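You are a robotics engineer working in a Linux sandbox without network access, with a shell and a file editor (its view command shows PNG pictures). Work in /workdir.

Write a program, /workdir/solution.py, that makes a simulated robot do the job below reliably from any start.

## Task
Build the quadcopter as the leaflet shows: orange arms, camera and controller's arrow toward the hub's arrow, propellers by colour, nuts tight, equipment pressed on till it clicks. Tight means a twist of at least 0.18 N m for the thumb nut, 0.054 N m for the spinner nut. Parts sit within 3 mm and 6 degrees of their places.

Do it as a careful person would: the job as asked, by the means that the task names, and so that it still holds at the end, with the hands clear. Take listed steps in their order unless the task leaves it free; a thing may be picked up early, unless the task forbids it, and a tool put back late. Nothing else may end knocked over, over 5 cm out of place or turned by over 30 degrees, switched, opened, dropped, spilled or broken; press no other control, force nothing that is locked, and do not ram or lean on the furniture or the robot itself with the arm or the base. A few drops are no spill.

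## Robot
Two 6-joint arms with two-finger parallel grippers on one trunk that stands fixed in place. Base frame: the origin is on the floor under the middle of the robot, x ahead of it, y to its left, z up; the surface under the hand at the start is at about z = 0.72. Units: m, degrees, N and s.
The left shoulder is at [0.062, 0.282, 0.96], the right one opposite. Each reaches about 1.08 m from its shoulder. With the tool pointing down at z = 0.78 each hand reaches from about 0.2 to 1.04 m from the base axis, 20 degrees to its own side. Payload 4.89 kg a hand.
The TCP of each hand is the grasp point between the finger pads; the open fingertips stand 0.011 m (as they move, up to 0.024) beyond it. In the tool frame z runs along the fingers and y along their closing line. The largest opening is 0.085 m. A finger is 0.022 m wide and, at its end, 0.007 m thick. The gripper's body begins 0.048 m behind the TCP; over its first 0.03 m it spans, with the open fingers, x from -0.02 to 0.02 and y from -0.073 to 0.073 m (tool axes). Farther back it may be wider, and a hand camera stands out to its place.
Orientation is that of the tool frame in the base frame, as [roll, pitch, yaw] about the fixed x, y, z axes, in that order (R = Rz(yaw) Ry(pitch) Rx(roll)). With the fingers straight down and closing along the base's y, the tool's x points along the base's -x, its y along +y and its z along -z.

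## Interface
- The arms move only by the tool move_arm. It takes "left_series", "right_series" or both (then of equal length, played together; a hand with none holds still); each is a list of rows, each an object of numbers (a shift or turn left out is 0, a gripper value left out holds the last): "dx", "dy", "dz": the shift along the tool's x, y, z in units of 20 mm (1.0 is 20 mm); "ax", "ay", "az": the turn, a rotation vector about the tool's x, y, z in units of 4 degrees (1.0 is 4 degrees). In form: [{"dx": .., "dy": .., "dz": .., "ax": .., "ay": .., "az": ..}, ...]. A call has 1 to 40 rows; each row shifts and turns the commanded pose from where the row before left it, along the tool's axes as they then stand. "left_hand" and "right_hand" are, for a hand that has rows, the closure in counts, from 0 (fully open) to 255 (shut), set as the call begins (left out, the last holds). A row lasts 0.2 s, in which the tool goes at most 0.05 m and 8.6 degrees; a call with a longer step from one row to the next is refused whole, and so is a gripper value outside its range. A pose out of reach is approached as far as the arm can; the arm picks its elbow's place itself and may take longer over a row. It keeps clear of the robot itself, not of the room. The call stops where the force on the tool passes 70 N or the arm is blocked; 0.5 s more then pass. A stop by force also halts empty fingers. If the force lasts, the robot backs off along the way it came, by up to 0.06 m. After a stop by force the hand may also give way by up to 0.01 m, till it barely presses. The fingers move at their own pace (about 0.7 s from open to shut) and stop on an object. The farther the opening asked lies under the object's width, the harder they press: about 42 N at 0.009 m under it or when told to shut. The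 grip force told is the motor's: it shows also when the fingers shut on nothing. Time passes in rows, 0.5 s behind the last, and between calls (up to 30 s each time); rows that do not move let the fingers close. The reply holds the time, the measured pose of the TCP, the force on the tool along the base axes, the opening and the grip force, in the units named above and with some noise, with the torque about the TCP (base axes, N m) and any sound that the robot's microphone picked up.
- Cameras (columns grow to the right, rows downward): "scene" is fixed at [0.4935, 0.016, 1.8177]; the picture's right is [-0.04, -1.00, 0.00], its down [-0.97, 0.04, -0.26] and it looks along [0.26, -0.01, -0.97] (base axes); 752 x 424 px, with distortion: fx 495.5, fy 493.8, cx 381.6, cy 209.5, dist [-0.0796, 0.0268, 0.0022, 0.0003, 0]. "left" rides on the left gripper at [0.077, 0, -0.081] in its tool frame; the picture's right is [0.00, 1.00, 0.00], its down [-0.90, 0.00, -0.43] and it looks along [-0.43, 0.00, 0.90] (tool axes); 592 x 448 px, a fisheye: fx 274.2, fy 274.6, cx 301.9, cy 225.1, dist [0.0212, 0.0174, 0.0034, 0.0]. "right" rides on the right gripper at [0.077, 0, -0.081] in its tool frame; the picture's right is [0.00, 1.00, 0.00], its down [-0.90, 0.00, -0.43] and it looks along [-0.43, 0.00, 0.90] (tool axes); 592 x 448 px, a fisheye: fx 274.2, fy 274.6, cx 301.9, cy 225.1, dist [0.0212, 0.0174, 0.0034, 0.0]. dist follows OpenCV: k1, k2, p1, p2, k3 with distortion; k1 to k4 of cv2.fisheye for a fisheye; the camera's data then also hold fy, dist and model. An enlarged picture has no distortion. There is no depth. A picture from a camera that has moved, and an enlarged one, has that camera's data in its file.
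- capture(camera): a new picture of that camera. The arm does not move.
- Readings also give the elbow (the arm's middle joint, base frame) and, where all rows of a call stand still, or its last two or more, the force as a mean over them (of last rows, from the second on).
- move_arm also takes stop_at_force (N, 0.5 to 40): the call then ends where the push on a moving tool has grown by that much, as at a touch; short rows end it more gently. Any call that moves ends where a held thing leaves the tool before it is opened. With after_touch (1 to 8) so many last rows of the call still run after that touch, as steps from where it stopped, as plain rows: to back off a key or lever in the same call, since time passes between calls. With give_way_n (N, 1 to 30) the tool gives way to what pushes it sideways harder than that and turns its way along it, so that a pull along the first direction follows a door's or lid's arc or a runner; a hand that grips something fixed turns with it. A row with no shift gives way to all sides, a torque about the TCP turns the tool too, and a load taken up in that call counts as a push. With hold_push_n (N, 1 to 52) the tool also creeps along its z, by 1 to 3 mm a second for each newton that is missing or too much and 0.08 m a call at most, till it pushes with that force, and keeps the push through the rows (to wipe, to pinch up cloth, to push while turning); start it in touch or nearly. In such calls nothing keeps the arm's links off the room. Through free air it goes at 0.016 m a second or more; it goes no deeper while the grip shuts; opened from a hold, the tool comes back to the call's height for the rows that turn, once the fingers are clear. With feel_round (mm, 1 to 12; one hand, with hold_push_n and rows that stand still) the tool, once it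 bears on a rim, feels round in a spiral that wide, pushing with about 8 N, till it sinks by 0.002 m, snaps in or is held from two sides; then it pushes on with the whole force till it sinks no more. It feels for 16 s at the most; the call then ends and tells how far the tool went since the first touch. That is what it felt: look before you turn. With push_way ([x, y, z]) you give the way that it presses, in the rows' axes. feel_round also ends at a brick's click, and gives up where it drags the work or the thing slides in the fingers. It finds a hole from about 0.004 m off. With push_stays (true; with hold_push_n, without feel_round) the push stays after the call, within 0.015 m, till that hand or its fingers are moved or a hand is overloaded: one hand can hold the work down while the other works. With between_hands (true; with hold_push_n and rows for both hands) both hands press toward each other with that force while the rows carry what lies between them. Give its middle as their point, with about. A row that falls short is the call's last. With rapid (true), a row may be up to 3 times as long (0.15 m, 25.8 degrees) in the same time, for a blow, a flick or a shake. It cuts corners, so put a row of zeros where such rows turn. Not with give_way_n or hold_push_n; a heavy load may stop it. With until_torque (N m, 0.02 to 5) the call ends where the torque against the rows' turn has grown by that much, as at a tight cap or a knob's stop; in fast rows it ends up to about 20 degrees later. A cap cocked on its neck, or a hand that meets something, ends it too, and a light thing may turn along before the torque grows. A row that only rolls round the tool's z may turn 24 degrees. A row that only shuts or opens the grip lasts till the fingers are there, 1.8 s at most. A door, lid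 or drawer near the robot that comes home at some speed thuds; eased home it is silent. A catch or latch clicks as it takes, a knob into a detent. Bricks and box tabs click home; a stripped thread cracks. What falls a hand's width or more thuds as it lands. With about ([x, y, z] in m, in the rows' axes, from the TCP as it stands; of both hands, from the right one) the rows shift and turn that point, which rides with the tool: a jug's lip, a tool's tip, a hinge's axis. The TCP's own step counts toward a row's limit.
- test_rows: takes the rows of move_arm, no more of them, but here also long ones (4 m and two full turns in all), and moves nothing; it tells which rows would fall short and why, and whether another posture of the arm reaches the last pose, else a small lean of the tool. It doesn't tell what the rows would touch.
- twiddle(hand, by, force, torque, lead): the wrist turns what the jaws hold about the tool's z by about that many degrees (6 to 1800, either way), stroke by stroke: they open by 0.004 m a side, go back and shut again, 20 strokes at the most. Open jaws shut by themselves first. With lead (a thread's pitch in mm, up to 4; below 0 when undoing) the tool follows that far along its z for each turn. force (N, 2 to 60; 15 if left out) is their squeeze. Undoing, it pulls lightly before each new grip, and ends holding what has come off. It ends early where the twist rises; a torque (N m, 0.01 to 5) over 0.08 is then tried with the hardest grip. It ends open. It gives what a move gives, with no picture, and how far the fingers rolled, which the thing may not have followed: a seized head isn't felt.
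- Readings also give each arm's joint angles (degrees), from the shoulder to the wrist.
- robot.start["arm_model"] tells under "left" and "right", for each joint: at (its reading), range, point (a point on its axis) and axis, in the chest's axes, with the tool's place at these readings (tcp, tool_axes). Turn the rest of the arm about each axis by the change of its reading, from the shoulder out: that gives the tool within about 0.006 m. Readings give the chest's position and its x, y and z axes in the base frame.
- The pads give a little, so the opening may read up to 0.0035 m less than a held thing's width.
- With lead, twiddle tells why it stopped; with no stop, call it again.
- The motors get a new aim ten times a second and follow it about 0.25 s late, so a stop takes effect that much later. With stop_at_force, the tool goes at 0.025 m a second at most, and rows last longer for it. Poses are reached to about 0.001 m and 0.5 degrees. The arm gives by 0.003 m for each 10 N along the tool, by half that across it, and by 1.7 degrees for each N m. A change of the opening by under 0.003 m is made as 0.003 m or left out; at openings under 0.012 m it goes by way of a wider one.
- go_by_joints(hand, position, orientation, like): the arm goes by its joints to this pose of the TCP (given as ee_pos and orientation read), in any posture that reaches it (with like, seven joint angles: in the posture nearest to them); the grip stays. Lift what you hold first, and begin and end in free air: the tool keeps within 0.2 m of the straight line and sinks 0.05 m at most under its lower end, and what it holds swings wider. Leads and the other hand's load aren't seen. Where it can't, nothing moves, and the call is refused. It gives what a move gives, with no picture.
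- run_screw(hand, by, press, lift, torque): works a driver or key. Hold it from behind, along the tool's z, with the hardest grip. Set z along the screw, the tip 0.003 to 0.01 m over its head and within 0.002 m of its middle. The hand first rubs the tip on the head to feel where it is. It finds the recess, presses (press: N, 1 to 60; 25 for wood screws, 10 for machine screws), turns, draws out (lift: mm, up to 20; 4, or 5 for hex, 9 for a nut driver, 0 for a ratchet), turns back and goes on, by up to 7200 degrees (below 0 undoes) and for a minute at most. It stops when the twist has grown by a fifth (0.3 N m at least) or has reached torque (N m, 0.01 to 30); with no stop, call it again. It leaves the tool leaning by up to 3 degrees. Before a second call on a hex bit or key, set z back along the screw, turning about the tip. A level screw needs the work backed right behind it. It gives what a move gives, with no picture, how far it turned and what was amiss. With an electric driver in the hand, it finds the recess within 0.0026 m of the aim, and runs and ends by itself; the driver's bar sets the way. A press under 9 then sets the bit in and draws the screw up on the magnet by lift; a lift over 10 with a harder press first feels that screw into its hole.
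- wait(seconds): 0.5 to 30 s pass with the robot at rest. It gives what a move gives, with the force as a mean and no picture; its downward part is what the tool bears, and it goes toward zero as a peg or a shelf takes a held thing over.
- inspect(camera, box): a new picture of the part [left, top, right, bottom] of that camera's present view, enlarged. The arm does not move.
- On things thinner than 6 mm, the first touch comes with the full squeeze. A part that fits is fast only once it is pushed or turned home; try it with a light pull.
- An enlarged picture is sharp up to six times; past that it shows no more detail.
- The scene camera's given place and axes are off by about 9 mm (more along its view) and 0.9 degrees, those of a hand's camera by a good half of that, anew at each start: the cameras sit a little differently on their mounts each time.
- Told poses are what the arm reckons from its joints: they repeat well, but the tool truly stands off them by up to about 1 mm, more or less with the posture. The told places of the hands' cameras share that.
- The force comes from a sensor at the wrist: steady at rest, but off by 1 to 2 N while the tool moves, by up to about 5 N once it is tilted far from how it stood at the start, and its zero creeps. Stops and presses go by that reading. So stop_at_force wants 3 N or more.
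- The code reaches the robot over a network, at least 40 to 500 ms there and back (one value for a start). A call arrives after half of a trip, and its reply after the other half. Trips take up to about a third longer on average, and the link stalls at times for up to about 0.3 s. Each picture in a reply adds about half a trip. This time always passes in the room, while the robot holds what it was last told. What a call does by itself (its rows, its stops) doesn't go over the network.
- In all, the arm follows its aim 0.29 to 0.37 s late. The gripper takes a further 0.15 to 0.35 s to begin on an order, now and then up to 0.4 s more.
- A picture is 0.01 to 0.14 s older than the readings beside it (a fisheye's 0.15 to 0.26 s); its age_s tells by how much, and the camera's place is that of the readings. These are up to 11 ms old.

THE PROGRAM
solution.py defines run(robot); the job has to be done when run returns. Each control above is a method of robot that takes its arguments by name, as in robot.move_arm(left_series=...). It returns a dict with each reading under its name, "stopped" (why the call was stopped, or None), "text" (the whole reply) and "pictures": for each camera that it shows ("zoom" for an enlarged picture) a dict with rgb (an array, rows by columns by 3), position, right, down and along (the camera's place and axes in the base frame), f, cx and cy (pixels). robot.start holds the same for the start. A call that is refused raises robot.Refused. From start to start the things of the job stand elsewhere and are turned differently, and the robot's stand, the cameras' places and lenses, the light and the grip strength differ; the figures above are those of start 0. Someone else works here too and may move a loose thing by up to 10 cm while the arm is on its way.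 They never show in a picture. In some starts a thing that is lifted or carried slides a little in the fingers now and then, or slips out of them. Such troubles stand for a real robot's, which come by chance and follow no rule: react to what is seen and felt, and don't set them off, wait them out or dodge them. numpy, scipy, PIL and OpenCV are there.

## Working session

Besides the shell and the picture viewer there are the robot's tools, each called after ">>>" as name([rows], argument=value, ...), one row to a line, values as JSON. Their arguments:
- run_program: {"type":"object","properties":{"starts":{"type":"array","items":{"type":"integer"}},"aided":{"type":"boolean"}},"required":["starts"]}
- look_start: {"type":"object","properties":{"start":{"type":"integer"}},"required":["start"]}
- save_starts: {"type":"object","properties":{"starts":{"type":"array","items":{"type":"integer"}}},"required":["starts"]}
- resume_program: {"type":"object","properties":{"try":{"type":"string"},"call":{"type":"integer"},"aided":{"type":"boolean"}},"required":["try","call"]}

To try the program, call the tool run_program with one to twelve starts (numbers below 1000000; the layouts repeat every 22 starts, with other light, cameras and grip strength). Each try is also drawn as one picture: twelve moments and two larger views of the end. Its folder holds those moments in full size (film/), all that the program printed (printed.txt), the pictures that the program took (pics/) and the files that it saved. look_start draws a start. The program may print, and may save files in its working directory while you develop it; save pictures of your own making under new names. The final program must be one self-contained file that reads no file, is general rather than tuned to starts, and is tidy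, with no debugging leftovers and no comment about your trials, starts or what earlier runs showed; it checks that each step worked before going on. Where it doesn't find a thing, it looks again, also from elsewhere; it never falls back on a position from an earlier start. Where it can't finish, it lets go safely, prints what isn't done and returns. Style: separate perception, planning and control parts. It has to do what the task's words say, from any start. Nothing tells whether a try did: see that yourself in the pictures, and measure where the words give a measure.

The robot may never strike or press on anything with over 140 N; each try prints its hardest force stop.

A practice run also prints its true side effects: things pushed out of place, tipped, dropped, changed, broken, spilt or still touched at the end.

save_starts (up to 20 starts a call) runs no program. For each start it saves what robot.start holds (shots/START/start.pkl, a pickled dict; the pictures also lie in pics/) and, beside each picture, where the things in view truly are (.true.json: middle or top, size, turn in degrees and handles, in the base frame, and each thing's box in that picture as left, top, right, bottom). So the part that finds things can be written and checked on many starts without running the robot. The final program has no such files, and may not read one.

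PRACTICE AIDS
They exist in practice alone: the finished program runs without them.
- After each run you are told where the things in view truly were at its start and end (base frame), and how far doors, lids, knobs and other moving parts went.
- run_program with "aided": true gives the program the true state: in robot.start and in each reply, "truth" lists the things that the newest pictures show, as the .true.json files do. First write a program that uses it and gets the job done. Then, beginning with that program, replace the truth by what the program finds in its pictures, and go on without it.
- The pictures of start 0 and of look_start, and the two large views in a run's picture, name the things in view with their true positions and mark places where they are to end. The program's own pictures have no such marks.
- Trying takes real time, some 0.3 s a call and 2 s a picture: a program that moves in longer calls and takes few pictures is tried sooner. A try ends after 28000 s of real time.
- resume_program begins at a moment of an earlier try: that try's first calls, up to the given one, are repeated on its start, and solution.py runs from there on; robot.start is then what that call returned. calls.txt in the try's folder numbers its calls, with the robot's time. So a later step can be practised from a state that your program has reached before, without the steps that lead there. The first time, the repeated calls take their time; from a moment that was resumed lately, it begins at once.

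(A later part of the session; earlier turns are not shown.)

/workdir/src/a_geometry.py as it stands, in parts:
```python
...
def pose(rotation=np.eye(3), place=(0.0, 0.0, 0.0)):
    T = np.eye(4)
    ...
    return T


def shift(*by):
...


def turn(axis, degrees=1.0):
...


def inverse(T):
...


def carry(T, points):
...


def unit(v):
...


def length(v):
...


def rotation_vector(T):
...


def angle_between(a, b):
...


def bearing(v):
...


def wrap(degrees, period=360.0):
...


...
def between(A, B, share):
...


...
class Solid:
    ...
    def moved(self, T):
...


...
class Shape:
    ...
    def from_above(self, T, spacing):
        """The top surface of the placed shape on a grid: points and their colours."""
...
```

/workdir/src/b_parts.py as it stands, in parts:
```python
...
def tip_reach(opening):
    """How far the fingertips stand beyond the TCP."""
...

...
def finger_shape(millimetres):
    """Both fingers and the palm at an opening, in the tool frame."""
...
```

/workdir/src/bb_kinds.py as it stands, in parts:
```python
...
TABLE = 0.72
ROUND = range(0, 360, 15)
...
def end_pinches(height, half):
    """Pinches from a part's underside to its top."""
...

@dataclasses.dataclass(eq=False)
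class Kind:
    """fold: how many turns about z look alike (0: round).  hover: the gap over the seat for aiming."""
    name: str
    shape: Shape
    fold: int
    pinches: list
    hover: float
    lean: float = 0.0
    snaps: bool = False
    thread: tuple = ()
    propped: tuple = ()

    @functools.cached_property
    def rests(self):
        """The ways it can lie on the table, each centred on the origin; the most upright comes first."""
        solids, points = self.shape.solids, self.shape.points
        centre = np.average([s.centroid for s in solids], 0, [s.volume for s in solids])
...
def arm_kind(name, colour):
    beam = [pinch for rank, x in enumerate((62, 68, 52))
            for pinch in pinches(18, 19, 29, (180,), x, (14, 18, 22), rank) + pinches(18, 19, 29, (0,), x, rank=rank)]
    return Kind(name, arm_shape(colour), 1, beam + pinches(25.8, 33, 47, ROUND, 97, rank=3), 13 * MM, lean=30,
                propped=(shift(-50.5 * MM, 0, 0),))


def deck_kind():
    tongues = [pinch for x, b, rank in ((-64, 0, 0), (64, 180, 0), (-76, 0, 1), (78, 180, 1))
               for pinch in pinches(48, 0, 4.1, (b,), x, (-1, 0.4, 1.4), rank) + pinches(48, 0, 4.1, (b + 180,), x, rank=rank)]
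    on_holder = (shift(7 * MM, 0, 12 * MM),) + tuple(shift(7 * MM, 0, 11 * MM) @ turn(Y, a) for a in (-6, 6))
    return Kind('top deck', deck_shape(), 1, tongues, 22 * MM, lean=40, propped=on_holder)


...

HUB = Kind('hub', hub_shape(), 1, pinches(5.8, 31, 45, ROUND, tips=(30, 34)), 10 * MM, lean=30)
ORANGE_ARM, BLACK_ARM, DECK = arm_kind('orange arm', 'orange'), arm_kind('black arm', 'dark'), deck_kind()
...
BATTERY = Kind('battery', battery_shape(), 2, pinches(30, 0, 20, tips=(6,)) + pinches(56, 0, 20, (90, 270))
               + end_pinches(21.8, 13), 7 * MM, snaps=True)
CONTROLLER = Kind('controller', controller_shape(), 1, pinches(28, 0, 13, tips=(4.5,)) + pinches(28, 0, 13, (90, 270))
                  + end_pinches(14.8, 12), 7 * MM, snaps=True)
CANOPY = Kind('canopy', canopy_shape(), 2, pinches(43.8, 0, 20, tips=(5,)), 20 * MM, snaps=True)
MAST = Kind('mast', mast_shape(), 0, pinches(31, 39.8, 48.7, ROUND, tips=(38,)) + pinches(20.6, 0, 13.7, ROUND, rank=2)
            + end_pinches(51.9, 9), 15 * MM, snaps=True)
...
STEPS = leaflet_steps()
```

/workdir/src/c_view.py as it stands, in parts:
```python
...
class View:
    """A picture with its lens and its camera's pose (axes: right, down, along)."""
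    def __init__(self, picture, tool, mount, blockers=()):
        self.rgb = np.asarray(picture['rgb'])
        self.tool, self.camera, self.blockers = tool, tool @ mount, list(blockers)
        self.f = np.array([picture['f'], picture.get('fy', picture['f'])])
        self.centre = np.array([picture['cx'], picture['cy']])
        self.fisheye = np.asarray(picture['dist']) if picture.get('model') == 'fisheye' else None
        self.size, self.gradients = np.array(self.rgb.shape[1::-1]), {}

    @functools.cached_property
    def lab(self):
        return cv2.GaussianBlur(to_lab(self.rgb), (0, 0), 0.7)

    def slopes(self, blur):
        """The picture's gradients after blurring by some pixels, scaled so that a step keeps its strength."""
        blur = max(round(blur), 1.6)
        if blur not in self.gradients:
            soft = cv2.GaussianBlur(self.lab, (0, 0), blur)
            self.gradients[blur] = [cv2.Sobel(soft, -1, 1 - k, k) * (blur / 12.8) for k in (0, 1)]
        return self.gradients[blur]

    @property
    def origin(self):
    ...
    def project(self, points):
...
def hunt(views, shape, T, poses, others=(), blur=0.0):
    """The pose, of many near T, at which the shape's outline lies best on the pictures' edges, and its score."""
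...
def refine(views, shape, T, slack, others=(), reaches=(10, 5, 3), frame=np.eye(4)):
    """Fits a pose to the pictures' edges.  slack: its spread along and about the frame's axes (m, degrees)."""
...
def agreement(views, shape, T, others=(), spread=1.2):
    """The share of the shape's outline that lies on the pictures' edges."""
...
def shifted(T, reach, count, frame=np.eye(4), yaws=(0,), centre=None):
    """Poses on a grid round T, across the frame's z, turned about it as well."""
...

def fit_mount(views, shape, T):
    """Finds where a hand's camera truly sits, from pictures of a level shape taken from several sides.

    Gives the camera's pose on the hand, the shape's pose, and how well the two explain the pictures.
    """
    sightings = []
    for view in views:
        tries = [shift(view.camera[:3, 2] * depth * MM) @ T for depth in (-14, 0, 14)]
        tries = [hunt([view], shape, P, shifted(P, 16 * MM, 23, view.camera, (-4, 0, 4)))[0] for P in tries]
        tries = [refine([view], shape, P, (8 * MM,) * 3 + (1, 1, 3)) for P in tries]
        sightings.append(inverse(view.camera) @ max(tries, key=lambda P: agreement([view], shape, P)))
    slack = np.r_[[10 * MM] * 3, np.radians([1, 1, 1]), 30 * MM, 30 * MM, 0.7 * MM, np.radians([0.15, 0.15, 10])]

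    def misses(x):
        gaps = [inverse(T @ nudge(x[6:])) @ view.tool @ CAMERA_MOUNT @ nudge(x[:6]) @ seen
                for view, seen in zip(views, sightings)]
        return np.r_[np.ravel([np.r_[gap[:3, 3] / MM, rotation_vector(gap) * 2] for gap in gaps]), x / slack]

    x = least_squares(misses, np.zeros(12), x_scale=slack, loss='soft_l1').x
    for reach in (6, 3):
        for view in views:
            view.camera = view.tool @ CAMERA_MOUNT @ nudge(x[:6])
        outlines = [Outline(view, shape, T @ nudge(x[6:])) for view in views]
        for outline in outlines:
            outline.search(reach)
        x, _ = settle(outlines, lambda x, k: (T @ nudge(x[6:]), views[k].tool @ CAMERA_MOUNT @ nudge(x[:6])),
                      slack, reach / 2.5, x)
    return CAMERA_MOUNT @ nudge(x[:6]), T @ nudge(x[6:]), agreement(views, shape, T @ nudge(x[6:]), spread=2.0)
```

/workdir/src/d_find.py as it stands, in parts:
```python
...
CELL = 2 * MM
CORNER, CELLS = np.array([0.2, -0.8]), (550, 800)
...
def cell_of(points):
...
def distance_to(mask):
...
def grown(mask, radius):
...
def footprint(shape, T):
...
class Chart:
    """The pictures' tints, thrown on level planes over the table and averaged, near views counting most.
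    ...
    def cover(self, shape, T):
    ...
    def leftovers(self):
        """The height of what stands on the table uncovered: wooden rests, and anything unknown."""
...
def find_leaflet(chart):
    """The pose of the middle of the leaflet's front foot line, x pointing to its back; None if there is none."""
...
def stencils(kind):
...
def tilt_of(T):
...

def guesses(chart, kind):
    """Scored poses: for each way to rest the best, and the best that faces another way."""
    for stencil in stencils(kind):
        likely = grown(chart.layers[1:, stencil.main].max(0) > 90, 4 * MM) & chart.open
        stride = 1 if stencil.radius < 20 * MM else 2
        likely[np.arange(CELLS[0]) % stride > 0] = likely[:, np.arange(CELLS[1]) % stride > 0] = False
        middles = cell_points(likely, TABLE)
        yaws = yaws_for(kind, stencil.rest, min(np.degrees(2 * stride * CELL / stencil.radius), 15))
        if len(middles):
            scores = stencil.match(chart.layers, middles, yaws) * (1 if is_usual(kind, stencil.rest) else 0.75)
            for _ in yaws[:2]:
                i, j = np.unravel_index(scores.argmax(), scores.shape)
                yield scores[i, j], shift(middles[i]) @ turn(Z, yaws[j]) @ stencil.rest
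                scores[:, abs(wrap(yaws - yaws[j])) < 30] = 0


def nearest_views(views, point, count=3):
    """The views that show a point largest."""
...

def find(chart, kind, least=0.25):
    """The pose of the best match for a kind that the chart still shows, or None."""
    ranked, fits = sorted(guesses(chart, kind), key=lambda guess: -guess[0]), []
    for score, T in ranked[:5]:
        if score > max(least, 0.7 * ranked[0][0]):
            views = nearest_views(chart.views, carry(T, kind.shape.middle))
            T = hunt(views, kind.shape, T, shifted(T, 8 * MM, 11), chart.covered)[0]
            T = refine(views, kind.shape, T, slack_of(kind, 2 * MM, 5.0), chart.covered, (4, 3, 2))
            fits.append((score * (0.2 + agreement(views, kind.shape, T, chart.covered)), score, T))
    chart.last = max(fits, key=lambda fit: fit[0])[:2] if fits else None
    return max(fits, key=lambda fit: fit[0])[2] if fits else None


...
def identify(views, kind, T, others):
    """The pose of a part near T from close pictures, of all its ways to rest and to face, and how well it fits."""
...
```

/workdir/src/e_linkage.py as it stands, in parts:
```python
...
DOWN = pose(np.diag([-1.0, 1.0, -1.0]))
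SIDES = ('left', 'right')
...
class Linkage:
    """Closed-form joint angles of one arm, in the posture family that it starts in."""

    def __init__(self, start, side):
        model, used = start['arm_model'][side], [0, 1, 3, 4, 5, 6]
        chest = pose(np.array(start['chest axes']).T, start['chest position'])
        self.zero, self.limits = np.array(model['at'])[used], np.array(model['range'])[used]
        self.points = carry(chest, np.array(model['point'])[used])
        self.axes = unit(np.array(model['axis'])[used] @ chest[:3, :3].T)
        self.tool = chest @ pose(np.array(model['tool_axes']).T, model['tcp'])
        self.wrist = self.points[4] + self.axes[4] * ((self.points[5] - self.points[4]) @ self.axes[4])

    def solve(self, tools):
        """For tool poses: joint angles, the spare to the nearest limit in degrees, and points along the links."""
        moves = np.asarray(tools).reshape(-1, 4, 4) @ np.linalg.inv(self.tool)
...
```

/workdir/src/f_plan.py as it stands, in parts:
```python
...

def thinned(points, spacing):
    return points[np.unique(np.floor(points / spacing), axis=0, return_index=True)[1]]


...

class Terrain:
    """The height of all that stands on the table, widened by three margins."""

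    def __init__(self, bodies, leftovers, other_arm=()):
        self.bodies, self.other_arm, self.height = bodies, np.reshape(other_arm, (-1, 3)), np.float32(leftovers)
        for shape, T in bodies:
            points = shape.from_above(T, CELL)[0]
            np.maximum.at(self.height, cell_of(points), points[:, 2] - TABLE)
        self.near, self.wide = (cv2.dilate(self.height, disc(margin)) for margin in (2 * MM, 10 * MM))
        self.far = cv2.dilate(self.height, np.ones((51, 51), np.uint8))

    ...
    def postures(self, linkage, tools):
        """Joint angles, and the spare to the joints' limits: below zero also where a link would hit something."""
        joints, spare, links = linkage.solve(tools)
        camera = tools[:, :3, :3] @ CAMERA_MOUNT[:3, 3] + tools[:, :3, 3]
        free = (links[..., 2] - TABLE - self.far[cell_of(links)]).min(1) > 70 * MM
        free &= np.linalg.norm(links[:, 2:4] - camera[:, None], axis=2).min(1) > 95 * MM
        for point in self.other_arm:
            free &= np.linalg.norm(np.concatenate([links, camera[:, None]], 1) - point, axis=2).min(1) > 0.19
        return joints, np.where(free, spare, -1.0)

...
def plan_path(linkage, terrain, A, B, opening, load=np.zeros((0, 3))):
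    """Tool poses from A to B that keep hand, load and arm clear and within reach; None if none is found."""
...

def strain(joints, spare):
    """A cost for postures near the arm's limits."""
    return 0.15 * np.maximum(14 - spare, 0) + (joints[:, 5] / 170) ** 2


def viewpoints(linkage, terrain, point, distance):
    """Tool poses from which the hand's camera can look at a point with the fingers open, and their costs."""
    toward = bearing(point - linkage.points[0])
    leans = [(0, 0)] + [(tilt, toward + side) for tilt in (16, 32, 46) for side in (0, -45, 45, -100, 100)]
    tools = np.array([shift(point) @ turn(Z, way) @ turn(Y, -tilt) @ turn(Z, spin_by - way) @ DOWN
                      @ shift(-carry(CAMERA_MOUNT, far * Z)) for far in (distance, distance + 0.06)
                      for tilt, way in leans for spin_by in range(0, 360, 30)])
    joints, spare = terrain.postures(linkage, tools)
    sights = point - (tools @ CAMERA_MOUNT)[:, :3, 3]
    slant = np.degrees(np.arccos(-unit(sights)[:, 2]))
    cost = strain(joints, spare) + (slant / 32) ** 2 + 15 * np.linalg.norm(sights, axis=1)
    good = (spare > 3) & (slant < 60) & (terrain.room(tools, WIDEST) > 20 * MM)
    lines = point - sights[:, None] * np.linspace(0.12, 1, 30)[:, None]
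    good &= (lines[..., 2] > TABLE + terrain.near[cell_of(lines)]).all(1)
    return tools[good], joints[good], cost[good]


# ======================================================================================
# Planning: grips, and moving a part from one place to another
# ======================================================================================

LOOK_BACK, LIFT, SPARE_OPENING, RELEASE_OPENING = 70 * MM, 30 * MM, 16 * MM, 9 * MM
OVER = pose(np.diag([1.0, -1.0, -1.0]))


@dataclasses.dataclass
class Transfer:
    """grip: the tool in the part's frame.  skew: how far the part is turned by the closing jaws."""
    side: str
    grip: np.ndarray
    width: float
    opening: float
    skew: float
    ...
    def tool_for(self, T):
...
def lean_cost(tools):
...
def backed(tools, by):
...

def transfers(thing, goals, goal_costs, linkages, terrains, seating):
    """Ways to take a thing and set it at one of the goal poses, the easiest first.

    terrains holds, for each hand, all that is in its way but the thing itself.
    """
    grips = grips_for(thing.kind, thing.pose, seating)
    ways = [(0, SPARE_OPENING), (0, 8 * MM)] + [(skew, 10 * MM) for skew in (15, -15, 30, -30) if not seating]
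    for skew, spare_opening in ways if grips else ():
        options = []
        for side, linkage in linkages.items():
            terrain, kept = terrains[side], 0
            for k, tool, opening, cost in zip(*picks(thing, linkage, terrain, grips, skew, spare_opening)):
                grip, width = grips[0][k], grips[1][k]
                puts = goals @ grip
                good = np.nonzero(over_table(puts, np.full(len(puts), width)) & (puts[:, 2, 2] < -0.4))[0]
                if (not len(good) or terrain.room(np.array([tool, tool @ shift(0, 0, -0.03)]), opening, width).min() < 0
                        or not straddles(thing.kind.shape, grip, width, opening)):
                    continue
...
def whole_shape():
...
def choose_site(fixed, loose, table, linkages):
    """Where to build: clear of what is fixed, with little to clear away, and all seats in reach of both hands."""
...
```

```bash
cd /workdir; python3 - <<'E'
import re
p='src/f_plan.py'; s=open(p).read()
a=s.index('@dataclasses.dataclass(eq=False)\nclass Thing'); b=s.index('def thinned')
s=s[:a]+s[b:]
s=s.replace('''    def __init__(self, bodies, leftovers, other_arm=()):
        self.bodies, self.other_arm, self.height = bodies, np.reshape(other_arm, (-1, 3)), np.float32(leftovers)
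''','''    def __init__(self, bodies, leftovers):
        self.height = np.array(leftovers, np.float32)
''')
s=s.replace("for point in self.other_arm:","for point in linkage.keep_off:")
s=s.replace("def transfers(thing, goals, goal_costs, linkages, terrains, seating):","def transfers(thing, goals, goal_costs, linkages, terrain, seating):")
s=s.replace("terrains holds, for each hand, all that is in its way but the thing itself.","The terrain holds all but the thing itself.  seating: the goals are seats on the build, not on the table.")
s=s.replace("            terrain, kept = terrains[side], 0\n","            kept = 0\n")
s=s.replace('''def strain(joints, spare):''','''def strain(joints, spare):''')
s=s.replace('''    return tools[good], joints[good], cost[good]
''','''    return tools[good], joints[good], cost[good]


def varied_views(linkage, terrain, point, distance, joints_now, count, turning):
    """Some viewpoints that are easy to reach one after the other and look from different sides, and their cost.

    turning: how much it matters that the hand is turned differently, too.
    """
    tools, joints, costs = viewpoints(linkage, terrain, point, distance)
    sights, chosen, total, alike = unit(point - (tools @ CAMERA_MOUNT)[:, :3, 3]), [], 0.0, np.zeros(len(tools))
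    for _ in range(min(count, len(tools))):
        now = costs + alike + abs(joints - joints_now).max(1) / 150
        k = now.argmin()
        apart = np.linalg.norm(sights - sights[k], axis=1) / 0.6 + turning * np.linalg.norm(tools[:, :3, 0] - tools[k, :3, 0], axis=1)
        alike = np.maximum(alike, 6 * np.maximum(1 + turning - apart, 0))
        chosen, total, joints_now = chosen + [tools[k]], total + now[k], joints[k]
    return chosen, total if len(chosen) == count else np.inf
''')
s+='''

def resting_goals(thing, rests, spots, facing):
    """Poses for a part on free spots, and their costs; facing is the bearing that its front should have, if any."""
    goals, costs = [], []
    for rest in rests:
        upright = tilt_of(rest) < 15
        twins = [np.eye(4)] if upright else thing.kind.twins()[::1 if thing.kind.fold else 2]
        for (spot, cost), yaw, twin in itertools.product(spots if upright else spots[:4], ROUND[::1 if upright else 2], twins):
            goals.append(shift(spot) @ turn(Z, yaw) @ rest @ twin)
            aims = facing is not None and upright and thing.kind.fold
            costs.append(cost + (abs(wrap(yaw - facing, 360 / thing.kind.fold)) / 60 if aims else 0))
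    return np.array(goals), np.array(costs)


def first_workable(thing, options, linkages, terrain, homes):
    """The first of some transfers for which there are paths to the part and on to the goal; None if there is none."""
    for transfer in itertools.islice(options, 40):
        linkage, tool = linkages[transfer.side], transfer.tool_for(thing.pose)
        above_goal = shift(0, 0, thing.kind.hover + LIFT) @ transfer.goal @ transfer.grip
        load = carry(inverse(transfer.grip), load_points(thing.kind))
        if (plan_path(linkage, terrain, homes[transfer.side], backed(tool, LOOK_BACK), transfer.opening) is not None
                and plan_path(linkage, terrain, shift(0, 0, LIFT) @ tool, above_goal, transfer.width, load) is not None):
            return transfer
    return None
'''
s=s.replace('''class Terrain:''','''@functools.cache
def load_points(kind):
    return thinned(np.vstack([kind.shape.wire, kind.shape.from_above(np.eye(4), 4 * MM)[0]]), 6 * MM)


class Terrain:''')
open(p,'w').write(s)

p='src/e_linkage.py'; s=open(p).read()
s=s.replace('''@ self.axes[4])

    def solve''','''@ self.axes[4])
        self.keep_off = ()

    def solve''')
s=s.replace('''in the posture family that it starts in."""''','''in the posture family that it starts in.

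    keep_off holds points of the other arm as that waits.
    """''')
open(p,'w').write(s)

p='src/bb_kinds.py'; s=open(p).read()
s=s.replace('''    """fold: how many turns about z look alike (0: round).  hover: the gap over the seat for aiming."""''','''    """A kind of part.

    fold: how many turns about z look alike (0: round).  hover: the gap over the seat for aiming.
    focus: the radius of what is looked at for that.  lean: how far the hand may lean as it puts the part on.
    thread: the pitch in millimetres, the length of engagement, and the torque to tighten it with.
    propped: poses on the wooden rests.
    """''')
s=s.replace("    hover: float\n    lean","    hover: float\n    focus: float = 30 * MM\n    lean")
s=s.replace("13 * MM, lean=30,\n                propped","13 * MM, 50 * MM,\n                lean=30, propped")
s=s.replace("22 * MM, lean=40","22 * MM, 80 * MM, lean=40")
s=s.replace("10 * MM, lean=30)","10 * MM, 65 * MM, lean=30)")
s=s.replace("end_pinches(21.8, 13), 7 * MM, snaps","end_pinches(21.8, 13), 7 * MM, 40 * MM, snaps")
s=s.replace("20 * MM, snaps=True)\nMAST","20 * MM, 55 * MM, snaps=True)\nMAST")
open(p,'w').write(s)

p='src/c_view.py'; s=open(p).read()
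s=s.replace('''def fit_mount(''','''def track(views, shape, T, slack, others, reach, yaw=0.0, frame=np.eye(4)):
    """Follows a shape from about T to where the pictures show it.  Gives its pose and their agreement."""
    poses = shifted(T, reach, 13, frame, np.linspace(-yaw, yaw, 5) if yaw else (0,), carry(T, shape.middle))
    T = refine(views, shape, hunt(views, shape, T, poses, others, reach / 12)[0], slack, others, frame=frame)
    return T, agreement(views, shape, T, others, 2.0)


def fit_mount(''')
open(p,'w').write(s)

p='src/d_find.py'; s=open(p).read()
s=s.replace("    chart.last = max(fits, key=lambda fit: fit[0])[:2] if fits else None\n","")
s=s.replace("views, kind.shape, T, chart.covered)), score, T))","views, kind.shape, T, chart.covered)), T))").replace("fit[0])[2] if fits else None","fit[0])[1] if fits else None")
open(p,'w').write(s)
E
cat > src/dd_bench.py <<'E'


# ======================================================================================
# Perception: what is known of the bench
# ======================================================================================

SEEN = 0.17


@dataclasses.dataclass(eq=False)
class Thing:
    """One part.  step is set once it is built in; examined tells that its pose comes from close pictures."""
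    kind: Kind
    pose: np.ndarray
    step: Step = None
    examined: bool = False

    @property
    def body(self):
        return self.kind.shape, self.pose

    @property
    def middle(self):
        return carry(self.pose, self.kind.shape.middle)


def joined(things):
    """Some things as one shape, in the frame of the first."""
    if len(things) == 1:
        return things[0].kind.shape
    return Shape([solid.moved(inverse(things[0].pose) @ thing.pose) for thing in things for solid in thing.kind.shape.solids])


class Bench:
    """The table, the leaflet, the wooden rests and the parts.  built lists the parts of the build, the hub first."""

    def __init__(self):
        self.table = self.leaflet = self.leftovers = None
        self.built, self.loose, self.mistaken = [], [], []

    def part(self, step):
        return next((thing for thing in self.built if thing.step is step), None)

    def bodies(self, *without):
        return [(LEAFLET, self.leaflet)] + [thing.body for thing in self.built + self.loose if thing not in without]

    def take_stock(self, views):
        """Finds everything anew in pictures of the whole table.  Tells whether the leaflet and the build were found."""
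        chart = Chart(views)
        leaflet = find_leaflet(chart)
        if leaflet is None:
            return False
        chart.cover(LEAFLET, leaflet)
        if self.built and not self.find_build(chart):
            return False
        self.loose, self.table, self.leaflet = [], chart.table, leaflet
        kinds = [step.kind for step in STEPS if not self.part(step)]
        for kind in sorted(kinds, key=lambda kind: -len(kind.shape.from_above(np.eye(4), CELL)[0])):
            T = find(chart, kind, [place for other, place in self.mistaken if other is kind])
            if T is not None:
                chart.cover(kind.shape, T)
                self.loose.append(Thing(kind, T))
        self.leftovers = chart.leftovers()
        for thing in self.loose:
            if thing.kind is DECK and thing.middle[2] > TABLE + 14 * MM:
                self.leftovers = np.maximum(self.leftovers, footprint(*thing.body) * MM)
        return True

    def find_build(self, chart):
        shape, T = joined(self.built), self.built[0].pose
        slack = (3 * MM, 3 * MM, 0.4 * MM, 0.1, 0.1, 3)
        found, fit = track(nearest_views(chart.views, T[:3, 3]), shape, T, slack, chart.covered, 8 * MM, 5)
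        if fit < 2 * SEEN:
            found = find(chart, Kind('build', shape, 1, [], 0), least=0.15)
            if found is None or tilt_of(found) > 5:
                return False
        self.correct(self.built, found @ inverse(T))
        chart.cover(shape, found)
        return True

    @staticmethod
    def correct(things, motion):
        for thing in things:
            thing.pose = motion @ thing.pose

    def anchors(self, step):
        """The parts that show where a step's seat is; the deck hides its carrier, so the arms stand in."""
        return list(self.built) if step.kind is DECK else [self.part(step.carrier)]

    def sight_anchors(self, view, step, covers, reach):
        """Corrects the build's pose by a picture in which other bodies may cover it.  Tells whether it is there."""
        anchors = self.anchors(step)
        T, on_arm = anchors[0].pose, anchors[0].kind in (ORANGE_ARM, BLACK_ARM)
        others = covers + [thing.body for thing in self.built if thing not in anchors]
        found, fit = track([view], joined(anchors), T, (2 * MM, 2 * MM, 0.4 * MM, 0.1, 0.1, 2), others, reach, reach / 0.002)
        if fit > SEEN:
            riders = [thing for thing in self.built if not on_arm or step.carrier in (thing.step, thing.step.carrier)]
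            self.correct(riders, found @ inverse(T))
        return fit > SEEN
E
python3 - <<'E'
p='/workdir/src/d_find.py'; s=open(p).read()
s=s.replace('''def guesses(chart, kind):
    """Scored poses: for each way to rest the best, and the best that faces another way."""
    for stencil in stencils(kind):
        likely = grown(chart.layers[1:, stencil.main].max(0) > 90, 4 * MM) & chart.open
''','''def guesses(chart, kind, shunned):
    """Scored poses: for each way to rest the best, and the best that faces another way."""
    allowed = np.ones(CELLS, bool)
    allowed[cell_of(np.reshape(shunned, (-1, 3)))] = False
    allowed = chart.open & ~grown(~allowed, 12 * MM)
    for stencil in stencils(kind):
        likely = grown(chart.layers[1:, stencil.main].max(0) > 90, 4 * MM) & allowed
''')
s=s.replace('''def find(chart, kind, least=0.25):
    """The pose of the best match for a kind that the chart still shows, or None."""
    ranked, fits = sorted(guesses(chart, kind), key''','''def find(chart, kind, shunned=(), least=0.25):
    """The pose of the best match for a kind that the chart still shows, away from shunned places; or None."""
    ranked, fits = sorted(guesses(chart, kind, shunned), key''')
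open(p,'w').write(s)
E
cat > src/g_hand.py <<'E'


# ======================================================================================
# Control: one hand with its camera
# ======================================================================================

STIFFNESS = 3000.0


class Setback(Exception):
    """Something did not go as planned.  lost: what is known of the bench no longer holds."""

    def __init__(self, what, lost=False):
        super().__init__(what)
        self.lost = lost


@dataclasses.dataclass
class Hold:
    """A held thing, its pose in the tool frame, and its width between the pads."""
    thing: Thing
    pose: np.ndarray
    width: float


class Hand:
    def __init__(self, robot, side):
        self.robot, self.side, self.linkage = robot, side, Linkage(robot.start, side)
        self.home = shift(0.45, 0.42 if side == 'left' else -0.42, 1.0) @ DOWN
        self.lens = View(robot.start['pictures'][side], np.eye(4), np.eye(4))
        self.mount, self.hold = CAMERA_MOUNT, None
        self.read(robot.start)

    def read(self, reply):
        def value(name):
            return np.array(reply[f'{self.side}_{name}'], float)

        self.pose = pose(Rotation.from_euler('xyz', value('orientation'), degrees=True).as_matrix(), value('ee_pos'))
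        self.force, self.joints = value('ft_force'), np.delete(value('joint angles'), 2)
        self.opening, self.stopped, self.text = float(value('width')), reply['stopped'], reply['text']

    def play(self, rows, opening=None, **options):
        if opening is not None:
            options[f'{self.side}_hand'] = int(np.clip(round(255 * (1 - opening / WIDEST)), 0, 255))
        for k in range(0, len(rows), 40):
            self.read(self.robot.move_arm(**{f'{self.side}_series': rows[k:k + 40]}, **options))
            if self.hold and self.opening < 0.55 * self.hold.width:
                name, self.hold = self.hold.thing.kind.name, None
                raise Setback(f'the {name} slipped out of the fingers', lost=True)
            if self.stopped:
                break

    def rows(self, goals, step):
        """Rows that lead in straight legs from the present pose through the goals."""
        rows, at = [], self.pose
        for goal in goals:
            gap = inverse(at) @ goal
            count = int(np.ceil(max(length(gap[:3, 3]) / step, length(rotation_vector(gap)) / 8, 1e-6)))
            poses = [between(at, goal, k / count) for k in range(count + 1)]
            for A, B in zip(poses, poses[1:]):
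                values = np.r_[(inverse(A) @ B)[:3, 3] / 0.02, rotation_vector(inverse(A) @ B) / 4]
                rows.append(dict(zip(('dx', 'dy', 'dz', 'ax', 'ay', 'az'), map(float, values))))
            at = goal
        return rows + [{}] * 2

    def is_at(self, goal):
        return length(self.pose[:3, 3] - goal[:3, 3]) < 4 * MM and length(rotation_vector(inverse(goal) @ self.pose)) < 3

    def move(self, *goals, step=45 * MM, opening=None):
        self.play(self.rows(goals, step), opening)
        if self.stopped or not self.is_at(goals[-1]):
            raise Setback(f'the {self.side} hand did not get where it should', lost=bool(self.stopped))

    def follow(self, path, opening=None):
        """Runs along a path of close poses: in long rows where it is straight, in short ones at its ends."""
        kept = [self.pose]
        for k, (T, following) in enumerate(zip(path, path[1:])):
            gap = inverse(kept[-1]) @ following
            bend = angle_between(T[:3, 3] - kept[-1][:3, 3], following[:3, 3] - T[:3, 3])
            if not 1 < k < len(path) - 4 or bend > 10 or length(gap[:3, 3]) > 45 * MM or length(rotation_vector(gap)) > 8:
                kept.append(T)
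        self.move(*kept[1:], path[-1], opening=opening)

    def feel(self, goal, step=2 * MM, force=5):
        """Moves toward a pose until it touches something.  Gives how far short of it the hand stopped."""
        self.play(self.rows([goal], step), stop_at_force=force)
        return length(self.pose[:3, 3] - goal[:3, 3])

    def lower(self, goal):
        """Goes down onto a pose and a little beyond, until it touches.  Gives the height over the pose."""
        self.feel(shift(0, 0, -4 * MM) @ goal)
        return self.pose[2, 3] - goal[2, 3]

    def press(self, limit):
        """Pushes along the fingers till a click is heard or the force is reached, then eases off.  Tells of the click."""
        rest, push, clicked = self.force, 0.0, False
        for _ in range(int(limit / STIFFNESS / MM) + 7):
            self.play([dict(dz=MM / 0.02), {}, {}])
            push = (rest - self.force) @ self.pose[:3, 2]
            clicked = any(line.startswith('heard') and ('snap' in line or 'click' in line) for line in self.text.splitlines())
            if clicked or push > limit:
                break
        self.play([dict(dz=-max(push, 0) / STIFFNESS / 0.02), {}])
        return clicked

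    def twiddle(self, degrees, pitch, torque):
        """Turns what is between the jaws.  Gives how far it was turned."""
        self.read(self.robot.twiddle(hand=self.side, by=degrees, force=15, torque=torque, lead=pitch * np.sign(degrees)))
        return next((abs(float(line.split(':')[1])) for line in self.text.splitlines() if line.startswith('fingers rolled')), 0)

    def set_fingers(self, opening):
        self.play([{}] * 4, opening)

    def release(self):
        width, self.hold = self.hold.width, None
        self.set_fingers(width + RELEASE_OPENING)

    def back_off(self):
        self.move(backed(self.pose, 20 * MM), backed(self.pose, LOOK_BACK), step=15 * MM)

    def view(self, reply):
        picture = next(iter(reply['pictures'].values()))
        return View(picture, self.pose, self.mount, [(finger_shape(round(self.opening / MM)), self.pose)])

    def look_round(self):
        return self.view(self.robot.capture(camera=self.side))

    def look_at(self, centres, radius):
        """An enlarged picture that holds balls of a radius round some points."""
        centres = carry(inverse(self.pose @ self.mount), np.reshape(centres, (-1, 3)))
        pixels = self.lens.project(np.vstack([centres + radius * way for way in (X, -X, Y, -Y)]))
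        middle = np.clip((pixels.min(0) + pixels.max(0)) / 2, 60, self.lens.size - 60)
        half = np.clip(np.ptp(pixels, axis=0).max() / 2, 30, 190)
        box = np.r_[np.maximum(middle - half, 0), np.minimum(middle + half, self.lens.size)]
        return self.view(self.robot.inspect(camera=self.side, box=[int(edge) for edge in box]))
E
cat > src/h_build.py <<'E'


# ======================================================================================
# Control: looking, and moving parts about
# ======================================================================================

SURVEY = ((0.50, 0.33, 0), (0.74, 0.36, 0), (0.82, 0.36, 22), (0.76, 0.10, 8), (0.52, 0.08, 0))


class Handler:
    """Works with one hand at a time, while the other waits at its home."""

    def __init__(self, robot):
        self.hands = {side: Hand(robot, side) for side in SIDES}
        self.linkages = {side: hand.linkage for side, hand in self.hands.items()}
        self.bench, self.site, self.surveys = Bench(), None, 0
        for hand, other in itertools.permutations(self.hands.values()):
            hand.linkage.keep_off = np.vstack([other.linkage.solve(other.home)[2][0], other.home[:3, 3]])

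    def terrain(self, *without):
        return Terrain(self.bench.bodies(*without), self.bench.leftovers)

    def travel(self, hand, goal, opening=None):
        """Takes a hand, with what it holds, round all obstacles to a pose."""
        terrain, wide = self.terrain(hand.hold and hand.hold.thing), max(hand.opening, opening or 0)
        load = carry(hand.hold.pose, load_points(hand.hold.thing.kind)) if hand.hold else np.zeros((0, 3))
        for stops in ([hand.pose, goal], [hand.pose, shift(0.1, -0.3 * hand.home[1, 3], -0.05) @ hand.home, goal]):
            paths = [plan_path(hand.linkage, terrain, A, B, wide, load) for A, B in zip(stops, stops[1:])]
            if all(path is not None for path in paths):
                return hand.follow(np.concatenate(paths), opening)
        raise Setback(f'there is no free way for the {hand.side} hand')

    def park(self, hand):
        if hand.is_at(hand.home):
            return
        if hand.pose[2, 3] > 0.95 and self.bench.leaflet is None:
            hand.move(hand.home, opening=WIDEST)
        else:
            self.travel(hand, hand.home, WIDEST)

    def engage(self, side):
        """The hand that is to work, once the other is out of its way."""
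        self.park(next(hand for hand in self.hands.values() if hand.side != side))
        return self.hands[side]

    def survey(self):
        """Looks the whole table over with both hands' cameras, from other places each time."""
        offset = np.array([-0.02, 0.04, -0.02]) * (self.surveys % 3)
        self.surveys += 1
        views = {side: [] for side in SIDES}
        for side, sign in zip(SIDES, (1, -1)):
            hand = self.engage(side)
            self.park(hand)
            for x, y, lean in SURVEY:
                hand.move(shift(([x, y, 1.0] + offset) * [1, sign, 1]) @ turn(Y, -lean) @ DOWN, opening=WIDEST)
                views[side].append(hand.look_round())
            hand.move(hand.home)
        if not self.bench.take_stock(sum(views.values(), [])):
            raise Setback('the leaflet or the build is not to be seen', lost=True)
        fresh = [side for side in SIDES if self.hands[side].mount is CAMERA_MOUNT]
        for side in fresh:
            self.calibrate(self.engage(side))
            for view in views[side]:
                view.camera = view.tool @ self.hands[side].mount
        if fresh:
            self.bench.take_stock(sum(views.values(), []))

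    def calibrate(self, hand):
        """Finds where a hand's camera truly sits, by looking at the hub from several sides."""
        hub = next((thing for thing in self.bench.loose if thing.kind is HUB), None)
        if hub is None:
            raise Setback('the hub is not to be seen', lost=True)
        views = []
        for tool in varied_views(hand.linkage, self.terrain(), hub.middle, 0.21, hand.joints, 5, turning=0.8)[0]:
            self.travel(hand, tool, WIDEST)
            views.append(hand.look_at(hub.middle, 75 * MM))
        mount, T, fit = fit_mount(views, HUB.shape, hub.pose) if len(views) > 2 else (None, None, 0)
        if fit < 0.45:
            raise Setback(f'the {hand.side} camera does not show the hub as it should', lost=True)
        hand.mount, hub.pose = mount, T

    def examine(self, thing):
        """Finds how a part lies from two close pictures; a part that is not there is struck off."""
        terrain, radius = self.terrain(), thing.kind.shape.radius + 15 * MM
        above = np.r_[thing.middle[:2], TABLE + terrain.near[cell_of(thing.middle)] + 2 * MM]
        plans = {side: varied_views(hand.linkage, terrain, above, 0.15 + radius / 2, hand.joints, 2, turning=0)
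                 for side, hand in self.hands.items()}
        hand, views = self.engage(min(plans, key=lambda side: plans[side][1])), []
        for tool in plans[hand.side][0]:
            self.travel(hand, tool, WIDEST)
            views.append(hand.look_at(thing.middle, radius))
        T, fit = identify(views, thing.kind, thing.pose, self.bench.bodies(thing)) if views else (None, 0)
        if fit < SEEN:
            self.bench.loose.remove(thing)
            self.bench.mistaken.append((thing.kind, thing.middle))
        else:
            thing.pose, thing.examined = T, True

    def plan(self, thing, goals, costs, seating):
        """A transfer of a part to one of the goals, or None."""
        terrain = self.terrain(thing)
        options = transfers(thing, goals, costs, self.linkages, terrain, seating)
        return first_workable(thing, options, self.linkages, terrain, {side: hand.home for side, hand in self.hands.items()})

    def neighbours(self, thing):
        """The other loose parts with their gaps to a part, the nearest first."""
        distances = distance_to(footprint(*thing.body))
        gaps = [(distances[cell_of(carry(other.pose, other.kind.shape.wire))].min(), other)
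                for other in self.bench.loose if other is not thing]
        return sorted(gaps, key=lambda pair: pair[0])

    def size_up(self, thing):
        """Makes sure how a part and those close to it lie."""
        for other in [other for gap, other in self.neighbours(thing) if gap < 30 * MM] + [thing]:
            if not other.examined:
                self.examine(other)
        if not thing.examined:
            raise Setback(f'the {thing.kind.name} is not where it was seen', lost=True)

    def take(self, thing, transfer):
        """Picks a part up.  Gives the hand that holds it."""
        hand, kind = self.engage(transfer.side), thing.kind
        self.travel(hand, backed(transfer.tool_for(thing.pose), LOOK_BACK), transfer.opening)
        view = hand.look_at(thing.middle, kind.shape.radius + 8 * MM)
        slack = (2 * MM, 2 * MM, 0.4 * MM, 0.4, 0.4, 2)
        T, fit = track([view], kind.shape, thing.pose, slack, self.bench.bodies(thing), 4 * MM, 3)
        thing.examined = False
        if fit < SEEN:
            raise Setback(f'the {kind.name} is not where it was seen')
        thing.pose, tool = T, transfer.tool_for(T)
        hand.move(backed(tool, 35 * MM), step=15 * MM)
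        if hand.feel(tool, step=5 * MM, force=6) > 2.5 * MM:
            hand.back_off()
            raise Setback(f'the fingers met something on their way to the {kind.name}')
        missed = (inverse(tool) @ hand.pose)[:3, 3] * [1, 0, 1]
        hand.set_fingers(0)
        if not -4.5 * MM < hand.opening - transfer.width < 2 * MM:
            hand.set_fingers(transfer.opening)
            hand.back_off()
            raise Setback(f'the fingers did not close on the {kind.name} as they should')
        hand.hold = Hold(thing, shift(-missed) @ inverse(transfer.grip), transfer.width)
        hand.move(shift(0, 0, LIFT) @ hand.pose, step=10 * MM)
        return hand

    def sight_held(self, hand, view):
        """Corrects the pose of a held part by a picture.  Tells whether it still sits as it was taken."""
        hold, shape = hand.hold, hand.hold.thing.kind.shape
        others, T = self.bench.bodies(hold.thing), hand.pose @ hold.pose
        found, fit = track([view], shape, T, (2 * MM, 0.7 * MM, 0.3 * MM, 0.7, 1.5, 0.7), others, 3 * MM, frame=hand.pose)
        slide = hold.pose @ inverse(T) @ found @ inverse(hold.pose)
        pads = tip_reach(hold.width) * Z
        if fit > SEEN:
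            hold.pose = slide @ hold.pose
        return fit > SEEN and length(carry(slide, pads) - pads) < 2 * MM and length(rotation_vector(slide)) < 4

    def set_down(self, hand, goal):
        """Puts a held part on the table."""
        hold, shape = hand.hold, hand.hold.thing.kind.shape
        self.travel(hand, shift(0, 0, LIFT) @ goal @ inverse(hold.pose))
        self.sight_held(hand, hand.look_at(carry(goal, shape.middle) + LIFT * Z, shape.radius + 8 * MM))
        tool = goal @ inverse(hold.pose)
        hand.move(shift(0, 0, 15 * MM) @ tool, step=10 * MM)
        hand.lower(tool)
        hold.thing.pose = goal
        hand.release()
        hand.back_off()

    def free_spots(self, thing):
        occupied = self.bench.leftovers > 0
        for body in self.bench.bodies(thing) + ([] if self.site is None else [(whole_shape(), self.site)]):
            occupied = occupied | footprint(*body)
        return free_spots(occupied, self.bench.table, thing.kind.shape.radius, self.site[:3, 3])

    def relocate(self, thing, rests, facing=None):
        """Moves a part to a free spot, where it is to lie in one of some ways.  Tells whether that can be done."""
        spots = self.free_spots(thing)
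        transfer = rests and spots and self.plan(thing, *resting_goals(thing, rests, spots, facing), seating=False)
        if transfer:
            self.set_down(self.take(thing, transfer), transfer.goal)
        return bool(transfer)

    def stage(self, thing, facing=None, make_room=True):
        """Moves a part to where it is easier to take: upright if that can be, else more so, else as it lies."""
        self.size_up(thing)
        rests = thing.kind.rests
        better = [rest for rest in rests[1:] if tilt_of(rest) < tilt_of(thing.pose) - 30]
        same = min(rests, key=lambda rest: abs(tilt_of(rest) - tilt_of(thing.pose)))
        if any(self.relocate(thing, choice, facing) for choice in (rests[:1], better, [same])):
            return
        near = [other for gap, other in self.neighbours(thing) if gap < 60 * MM]
        if not (make_room and near):
            raise Setback(f'there is no way to take the {thing.kind.name}', lost=True)
        self.stage(near[0], make_room=False)

    def put_away(self, hand):
        """Sets a held part down on a free spot, turning it as little as can be."""
        thing, T = hand.hold.thing, hand.pose @ hand.hold.pose
        rests = [rest @ twin for rest in thing.kind.rests for twin in thing.kind.twins()]
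        rest = min(rests, key=lambda rest: angle_between(rest[2, :3], T[2, :3]))
        goals, costs = resting_goals(thing, [rest], self.free_spots(thing), None)
        tools, terrain = goals @ inverse(hand.hold.pose), self.terrain(thing)
        joints, spare = terrain.postures(hand.linkage, tools)
        costs = costs + strain(joints, spare) + abs(joints - hand.joints).max(1) / 60 + lean_cost(tools) + 100 * (spare < 3)
        self.set_down(hand, goals[costs.argmin()])


# ======================================================================================
# Control: the building steps
# ======================================================================================

class Builder(Handler):
    def choose(self, kind):
        """The loose part of a kind that lies best."""
        things = [thing for thing in self.bench.loose if thing.kind is kind]
        if not things:
            raise Setback(f'no {kind.name} is to be seen', lost=True)
        middle = np.zeros(3) if self.site is None else self.site[:3, 3]
        return min(things, key=lambda thing: length(thing.middle - middle))

    def clear_site(self):
        """Chooses where to build, and takes away what lies there."""
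        hub = self.choose(HUB)
        others = [thing for thing in self.bench.loose if thing is not hub]
        if self.site is None:
            fixed = (self.bench.leftovers > 0) | footprint(LEAFLET, self.bench.leaflet)
            self.site = choose_site(fixed, others, self.bench.table, self.linkages)
        distances = distance_to(footprint(whole_shape(), self.site))
        for _ in range(3 * len(others)):
            in_way = [thing for thing in self.bench.loose if thing is not hub
                      and distances[footprint(*thing.body)].min() < 22 * MM]
            if not in_way:
                break
            self.stage(in_way[0])

    def build_in(self, step):
        """Does one step of the leaflet and checks it."""
        if step.carrier is None:
            self.clear_site()
        thing = self.choose(step.kind)
        for _ in range(5):
            self.size_up(thing)
            frame = self.bench.part(step.carrier).pose if step.carrier else self.site
            seats = frame @ step.seat @ np.array(step.kind.twins())
            transfer = self.plan(thing, seats, np.zeros(len(seats)), seating=True)
            if transfer:
                break
            self.stage(thing, bearing(seats[0, :3, 0]))
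        else:
            raise Setback(f'there is no way to put the {step.kind.name} on', lost=True)
        hand = self.take(thing, transfer)
        if step.carrier is None:
            self.set_down(hand, self.site)
            self.size_up(thing)
            if tilt_of(thing.pose) > 3 or length(thing.middle[:2] - self.site[:2, 3]) > 10 * MM:
                raise Setback('the hub does not stand where it was put')
        else:
            seat = inverse(frame) @ transfer.goal
            self.seat(hand, step, seat)
            self.confirm(hand, thing, step, seat)
        self.bench.loose.remove(thing)
        self.bench.built.append(thing)
        self.bench.mistaken, thing.step = [], step

    def aim(self, hand, step, seat, gap, reach):
        """Looks at the held part and its seat from a gap above it.  Gives the tool's pose with the part seated."""
        hold, carrier = hand.hold, self.bench.part(step.carrier)
        focus = step.kind.shape.middle * Z
        view = hand.look_at([carry(hand.pose @ hold.pose, focus), carry(carrier.pose @ seat, focus)], step.kind.focus + gap / 3)
        firm = self.sight_held(hand, view)
        if not self.bench.sight_anchors(view, step, [(step.kind.shape, hand.pose @ hold.pose)], reach):
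            raise Setback('the build is not where it was', lost=True)
        if not firm:
            raise Setback(f'the {step.kind.name} has slid in the fingers')
        return carrier.pose @ seat @ inverse(hold.pose)

    def seat(self, hand, step, seat):
        """Puts the held part on its seat, makes it fast and lets go."""
        kind, thing, carrier = step.kind, hand.hold.thing, self.bench.part(step.carrier)
        touch = kind.thread[1] if kind.thread else 0.8 * MM if kind.snaps else 0.0
        self.travel(hand, shift(0, 0, kind.hover + LIFT) @ carrier.pose @ seat @ inverse(hand.hold.pose))
        tool = self.aim(hand, step, seat, kind.hover + LIFT, 7 * MM)
        for offset in (0, MM, -MM):
            hand.feel(shift(0, 0, kind.hover + 3 * MM) @ tool, step=5 * MM, force=6)
            tool = self.aim(hand, step, seat, kind.hover, 2.5 * MM) @ shift(offset, 0, 0)
            hand.move(shift(0, 0, kind.hover) @ tool)
            if hand.lower(tool) - touch < (1.6 * MM if kind.snaps else 2.5 * MM):
                break
            hand.move(shift(0, 0, kind.hover) @ hand.pose, step=5 * MM)
        else:
            raise Setback(f'the {kind.name} does not go onto its seat')
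        thing.pose = carrier.pose @ seat
        if kind.thread:
            self.screw_on(hand, kind)
        elif kind.snaps:
            self.snap_on(hand, thing)
        else:
            hand.release()
        hand.back_off()

    def snap_on(self, hand, thing):
        """Presses a part home in the grip; if it slides there before it clicks, with the shut fingertips."""
        clicked = hand.press(26)
        hand.release()
        if not clicked:
            top = thing.kind.shape.from_above(thing.pose, CELL)[0][:, 2].max()
            over = shift(0, 0, top + tip_reach(0) - hand.pose[2, 3]) @ hand.pose
            hand.move(shift(0, 0, 12 * MM) @ over, step=10 * MM)
            hand.set_fingers(0)
            hand.lower(over)
            if not hand.press(45):
                print(f'No click was heard from the {thing.kind.name}, though it was pressed hard.')

    def screw_on(self, hand, kind):
        """Runs a nut down its thread and tightens it."""
        (pitch, engaged, torque), hold, start = kind.thread, hand.hold, hand.pose
        needed, turned, hand.hold = 360 * engaged / (pitch * MM), 0.0, None
        while turned < needed + 1080:
            turned += hand.twiddle(720, pitch, torque)
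            if hand.stopped:
                break
            hand.move(shift(0, 0, -engaged * min(turned / needed, 1)) @ start)
        if hand.stopped and turned > needed - 540:
            return
        hand.twiddle(-min(turned + 360, 1800), pitch, torque)
        hand.set_fingers(0)
        hand.hold = hold
        hand.move(shift(0, 0, kind.hover + LIFT) @ start, step=5 * MM)
        raise Setback(f'the {kind.name} did not run down its thread')

    def confirm(self, hand, thing, step, seat):
        """Checks by a picture that a part sits in its place."""
        kind, carrier = step.kind, self.bench.part(step.carrier)
        hand.set_fingers(WIDEST)
        view = hand.look_at(thing.middle, max(kind.shape.radius, 35 * MM) + 15 * MM)
        self.bench.sight_anchors(view, step, [thing.body], 3 * MM)
        thing.pose, fit = track([view], kind.shape, carrier.pose @ seat, (2 * MM, 2 * MM, 0.4 * MM, 0.4, 0.4, 4),
                                self.bench.bodies(thing), 3 * MM, 6)
        off = inverse(carrier.pose @ seat) @ thing.pose
        if fit < SEEN or length(off[:2, 3]) > 2.5 * MM or (step.number < 8 and kind.fold and abs(bearing(off[:3, 0])) > 5):
            raise Setback(f'the {kind.name} does not sit in its place')

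    def let_go(self):
        """Leaves nothing in the hands."""
        for hand in self.hands.values():
            if hand.hold:
                self.put_away(hand)

    def work(self):
        """Goes through the leaflet.  Gives the steps that are not done."""
        lost = True
        for k, step in enumerate(STEPS):
            for _ in range(8):
                try:
                    self.let_go()
                    if lost:
                        self.survey()
                    lost = False
                    self.build_in(step)
                    break
                except Setback as setback:
                    lost |= setback.lost
                    print(f'Step {step.number}: {setback}.')
            else:
                return STEPS[k:]
        return []


def run(robot):
    builder = Builder(robot)
    undone = builder.work()
    builder.let_go()
    for hand in builder.hands.values():
        builder.park(hand)
    if undone:
        print('Not done: ' + ', '.join(f'{step.kind.name} (step {step.number})' for step in undone) + '.')
E
cat > dev/t3.py <<'E'
"""offline planner test with perfect execution"""
from off import *
F=pickle.load(open('/workdir/dev/found16.pkl','rb')); KN={s.kind.name:s.kind for s in STEPS}
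class R: pass
def ev(T): return '(%.2f %.2f t%.0f)'%(T[0,3],T[1,3],tilt_of(T))
class Mock(Builder):
    def travel(s,hand,goal,opening=None):
        try: super().travel(hand,goal,opening)
        except Setback: s.log.append('NOPATH %s->%s'%(ev(hand.pose),ev(goal))); s.jump(hand,goal,opening)
    def jump(s,h,goal,opening=None):
        h.pose=goal; h.joints=h.linkage.solve(goal)[0][0]
        if opening is not None: h.opening=opening
    def examine(s,thing):
        terrain, radius = s.terrain(), thing.kind.shape.radius + 15 * MM
        above = np.r_[thing.middle[:2], TABLE + terrain.near[cell_of(thing.middle)] + 2 * MM]
        plans = {side: varied_views(hand.linkage, terrain, above, 0.15 + radius / 2, hand.joints, 2, turning=0) for side, hand in s.hands.items()}
        hand=s.engage(min(plans, key=lambda side: plans[side][1])); t=plans[hand.side][0]
        for tool in t: s.travel(hand,tool,WIDEST)
        a=angle_between(*[above-(T@CAMERA_MOUNT)[:3,3] for T in t]) if len(t)==2 else -1
        if a<22: s.log.append('views %s %.0f'%(thing.kind.name,a))
        thing.examined=True
    def take(s,thing,tr):
        h=s.engage(tr.side); tool=tr.tool_for(thing.pose); s.travel(h,backed(tool,LOOK_BACK),tr.opening); s.jump(h,shift(0,0,LIFT)@tool,tr.width)
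        h.hold=Hold(thing,inverse(tr.grip),tr.width); thing.examined=False; s.cur='%s%s %s l%.0f%s'%(thing.kind.name,ev(thing.pose),tr.side[0],angle_between(tool[:3,2],-Z),' skew%d'%tr.skew if tr.skew else '')+(' tight' if tr.opening<tr.width+0.009 else ''); return h
    def set_down(s,h,goal):
        t=goal@inverse(h.hold.pose); s.travel(h,shift(0,0,LIFT)@t); h.hold.thing.pose=goal; h.hold=None; s.jump(h,backed(t,LOOK_BACK)); s.log.append(s.cur+'->'+ev(goal)+'l%.0f'%angle_between(t[:3,2],-Z))
    def seat(s,h,step,seat):
        g=s.bench.part(step.carrier).pose@seat; t=g@inverse(h.hold.pose); s.travel(h,shift(0,0,step.kind.hover+LIFT)@t); h.hold.thing.pose=g; h.hold=None; s.jump(h,backed(t,LOOK_BACK))
        if 'tight' in s.cur or angle_between(t[:3,2],-Z)>5: s.log.append(s.cur+' seat l%.0f'%angle_between(t[:3,2],-Z))
    def confirm(s,*a): pass
if __name__=='__main__':
  for st in map(int,sys.argv[1:]):
    D=load(st); r=R(); r.start=D['start']; b=Mock(r); b.log=[]; f=F[st]; b.rows=0
    for h in b.hands.values():
        def mv(*goals,step=0.045,opening=None,h=h): b.rows+=len(h.rows(goals,step)); b.jump(h,goals[-1],opening)
        h.move=mv; b.jump(h,h.home)
    B=b.bench; B.table,B.leaflet,B.leftovers=f['table'],f['leaflet'],f['left']; B.loose=[Thing(KN[n],T) for n,T in f['things']]; t0=time.time()
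    for step in STEPS:
        try: b.build_in(step)
        except Setback as e: b.log.append('FAIL %s %s'%(e,[ev(t.pose) for t in B.loose if t.kind is step.kind])); break
    print(st,'site',b.site[:2,3],round(bearing(b.site[:3,0])),'t%.0f rows %d'%(time.time()-t0,b.rows),'\n   '+'\n   '.join(b.log),flush=True)
E
cd dev; timeout 550 python3 t3.py 1
```

```text
1 site [0.59 0.06] 0 t19 rows 691 
   black arm(0.60 0.04 t11) r l11->(0.52 -0.21 t11)l11
   hub(0.88 -0.16 t0) l l30->(0.59 0.06 t0)l30
   FAIL there is no way to take the top deck ['(1.00 0.32 t5)']
```

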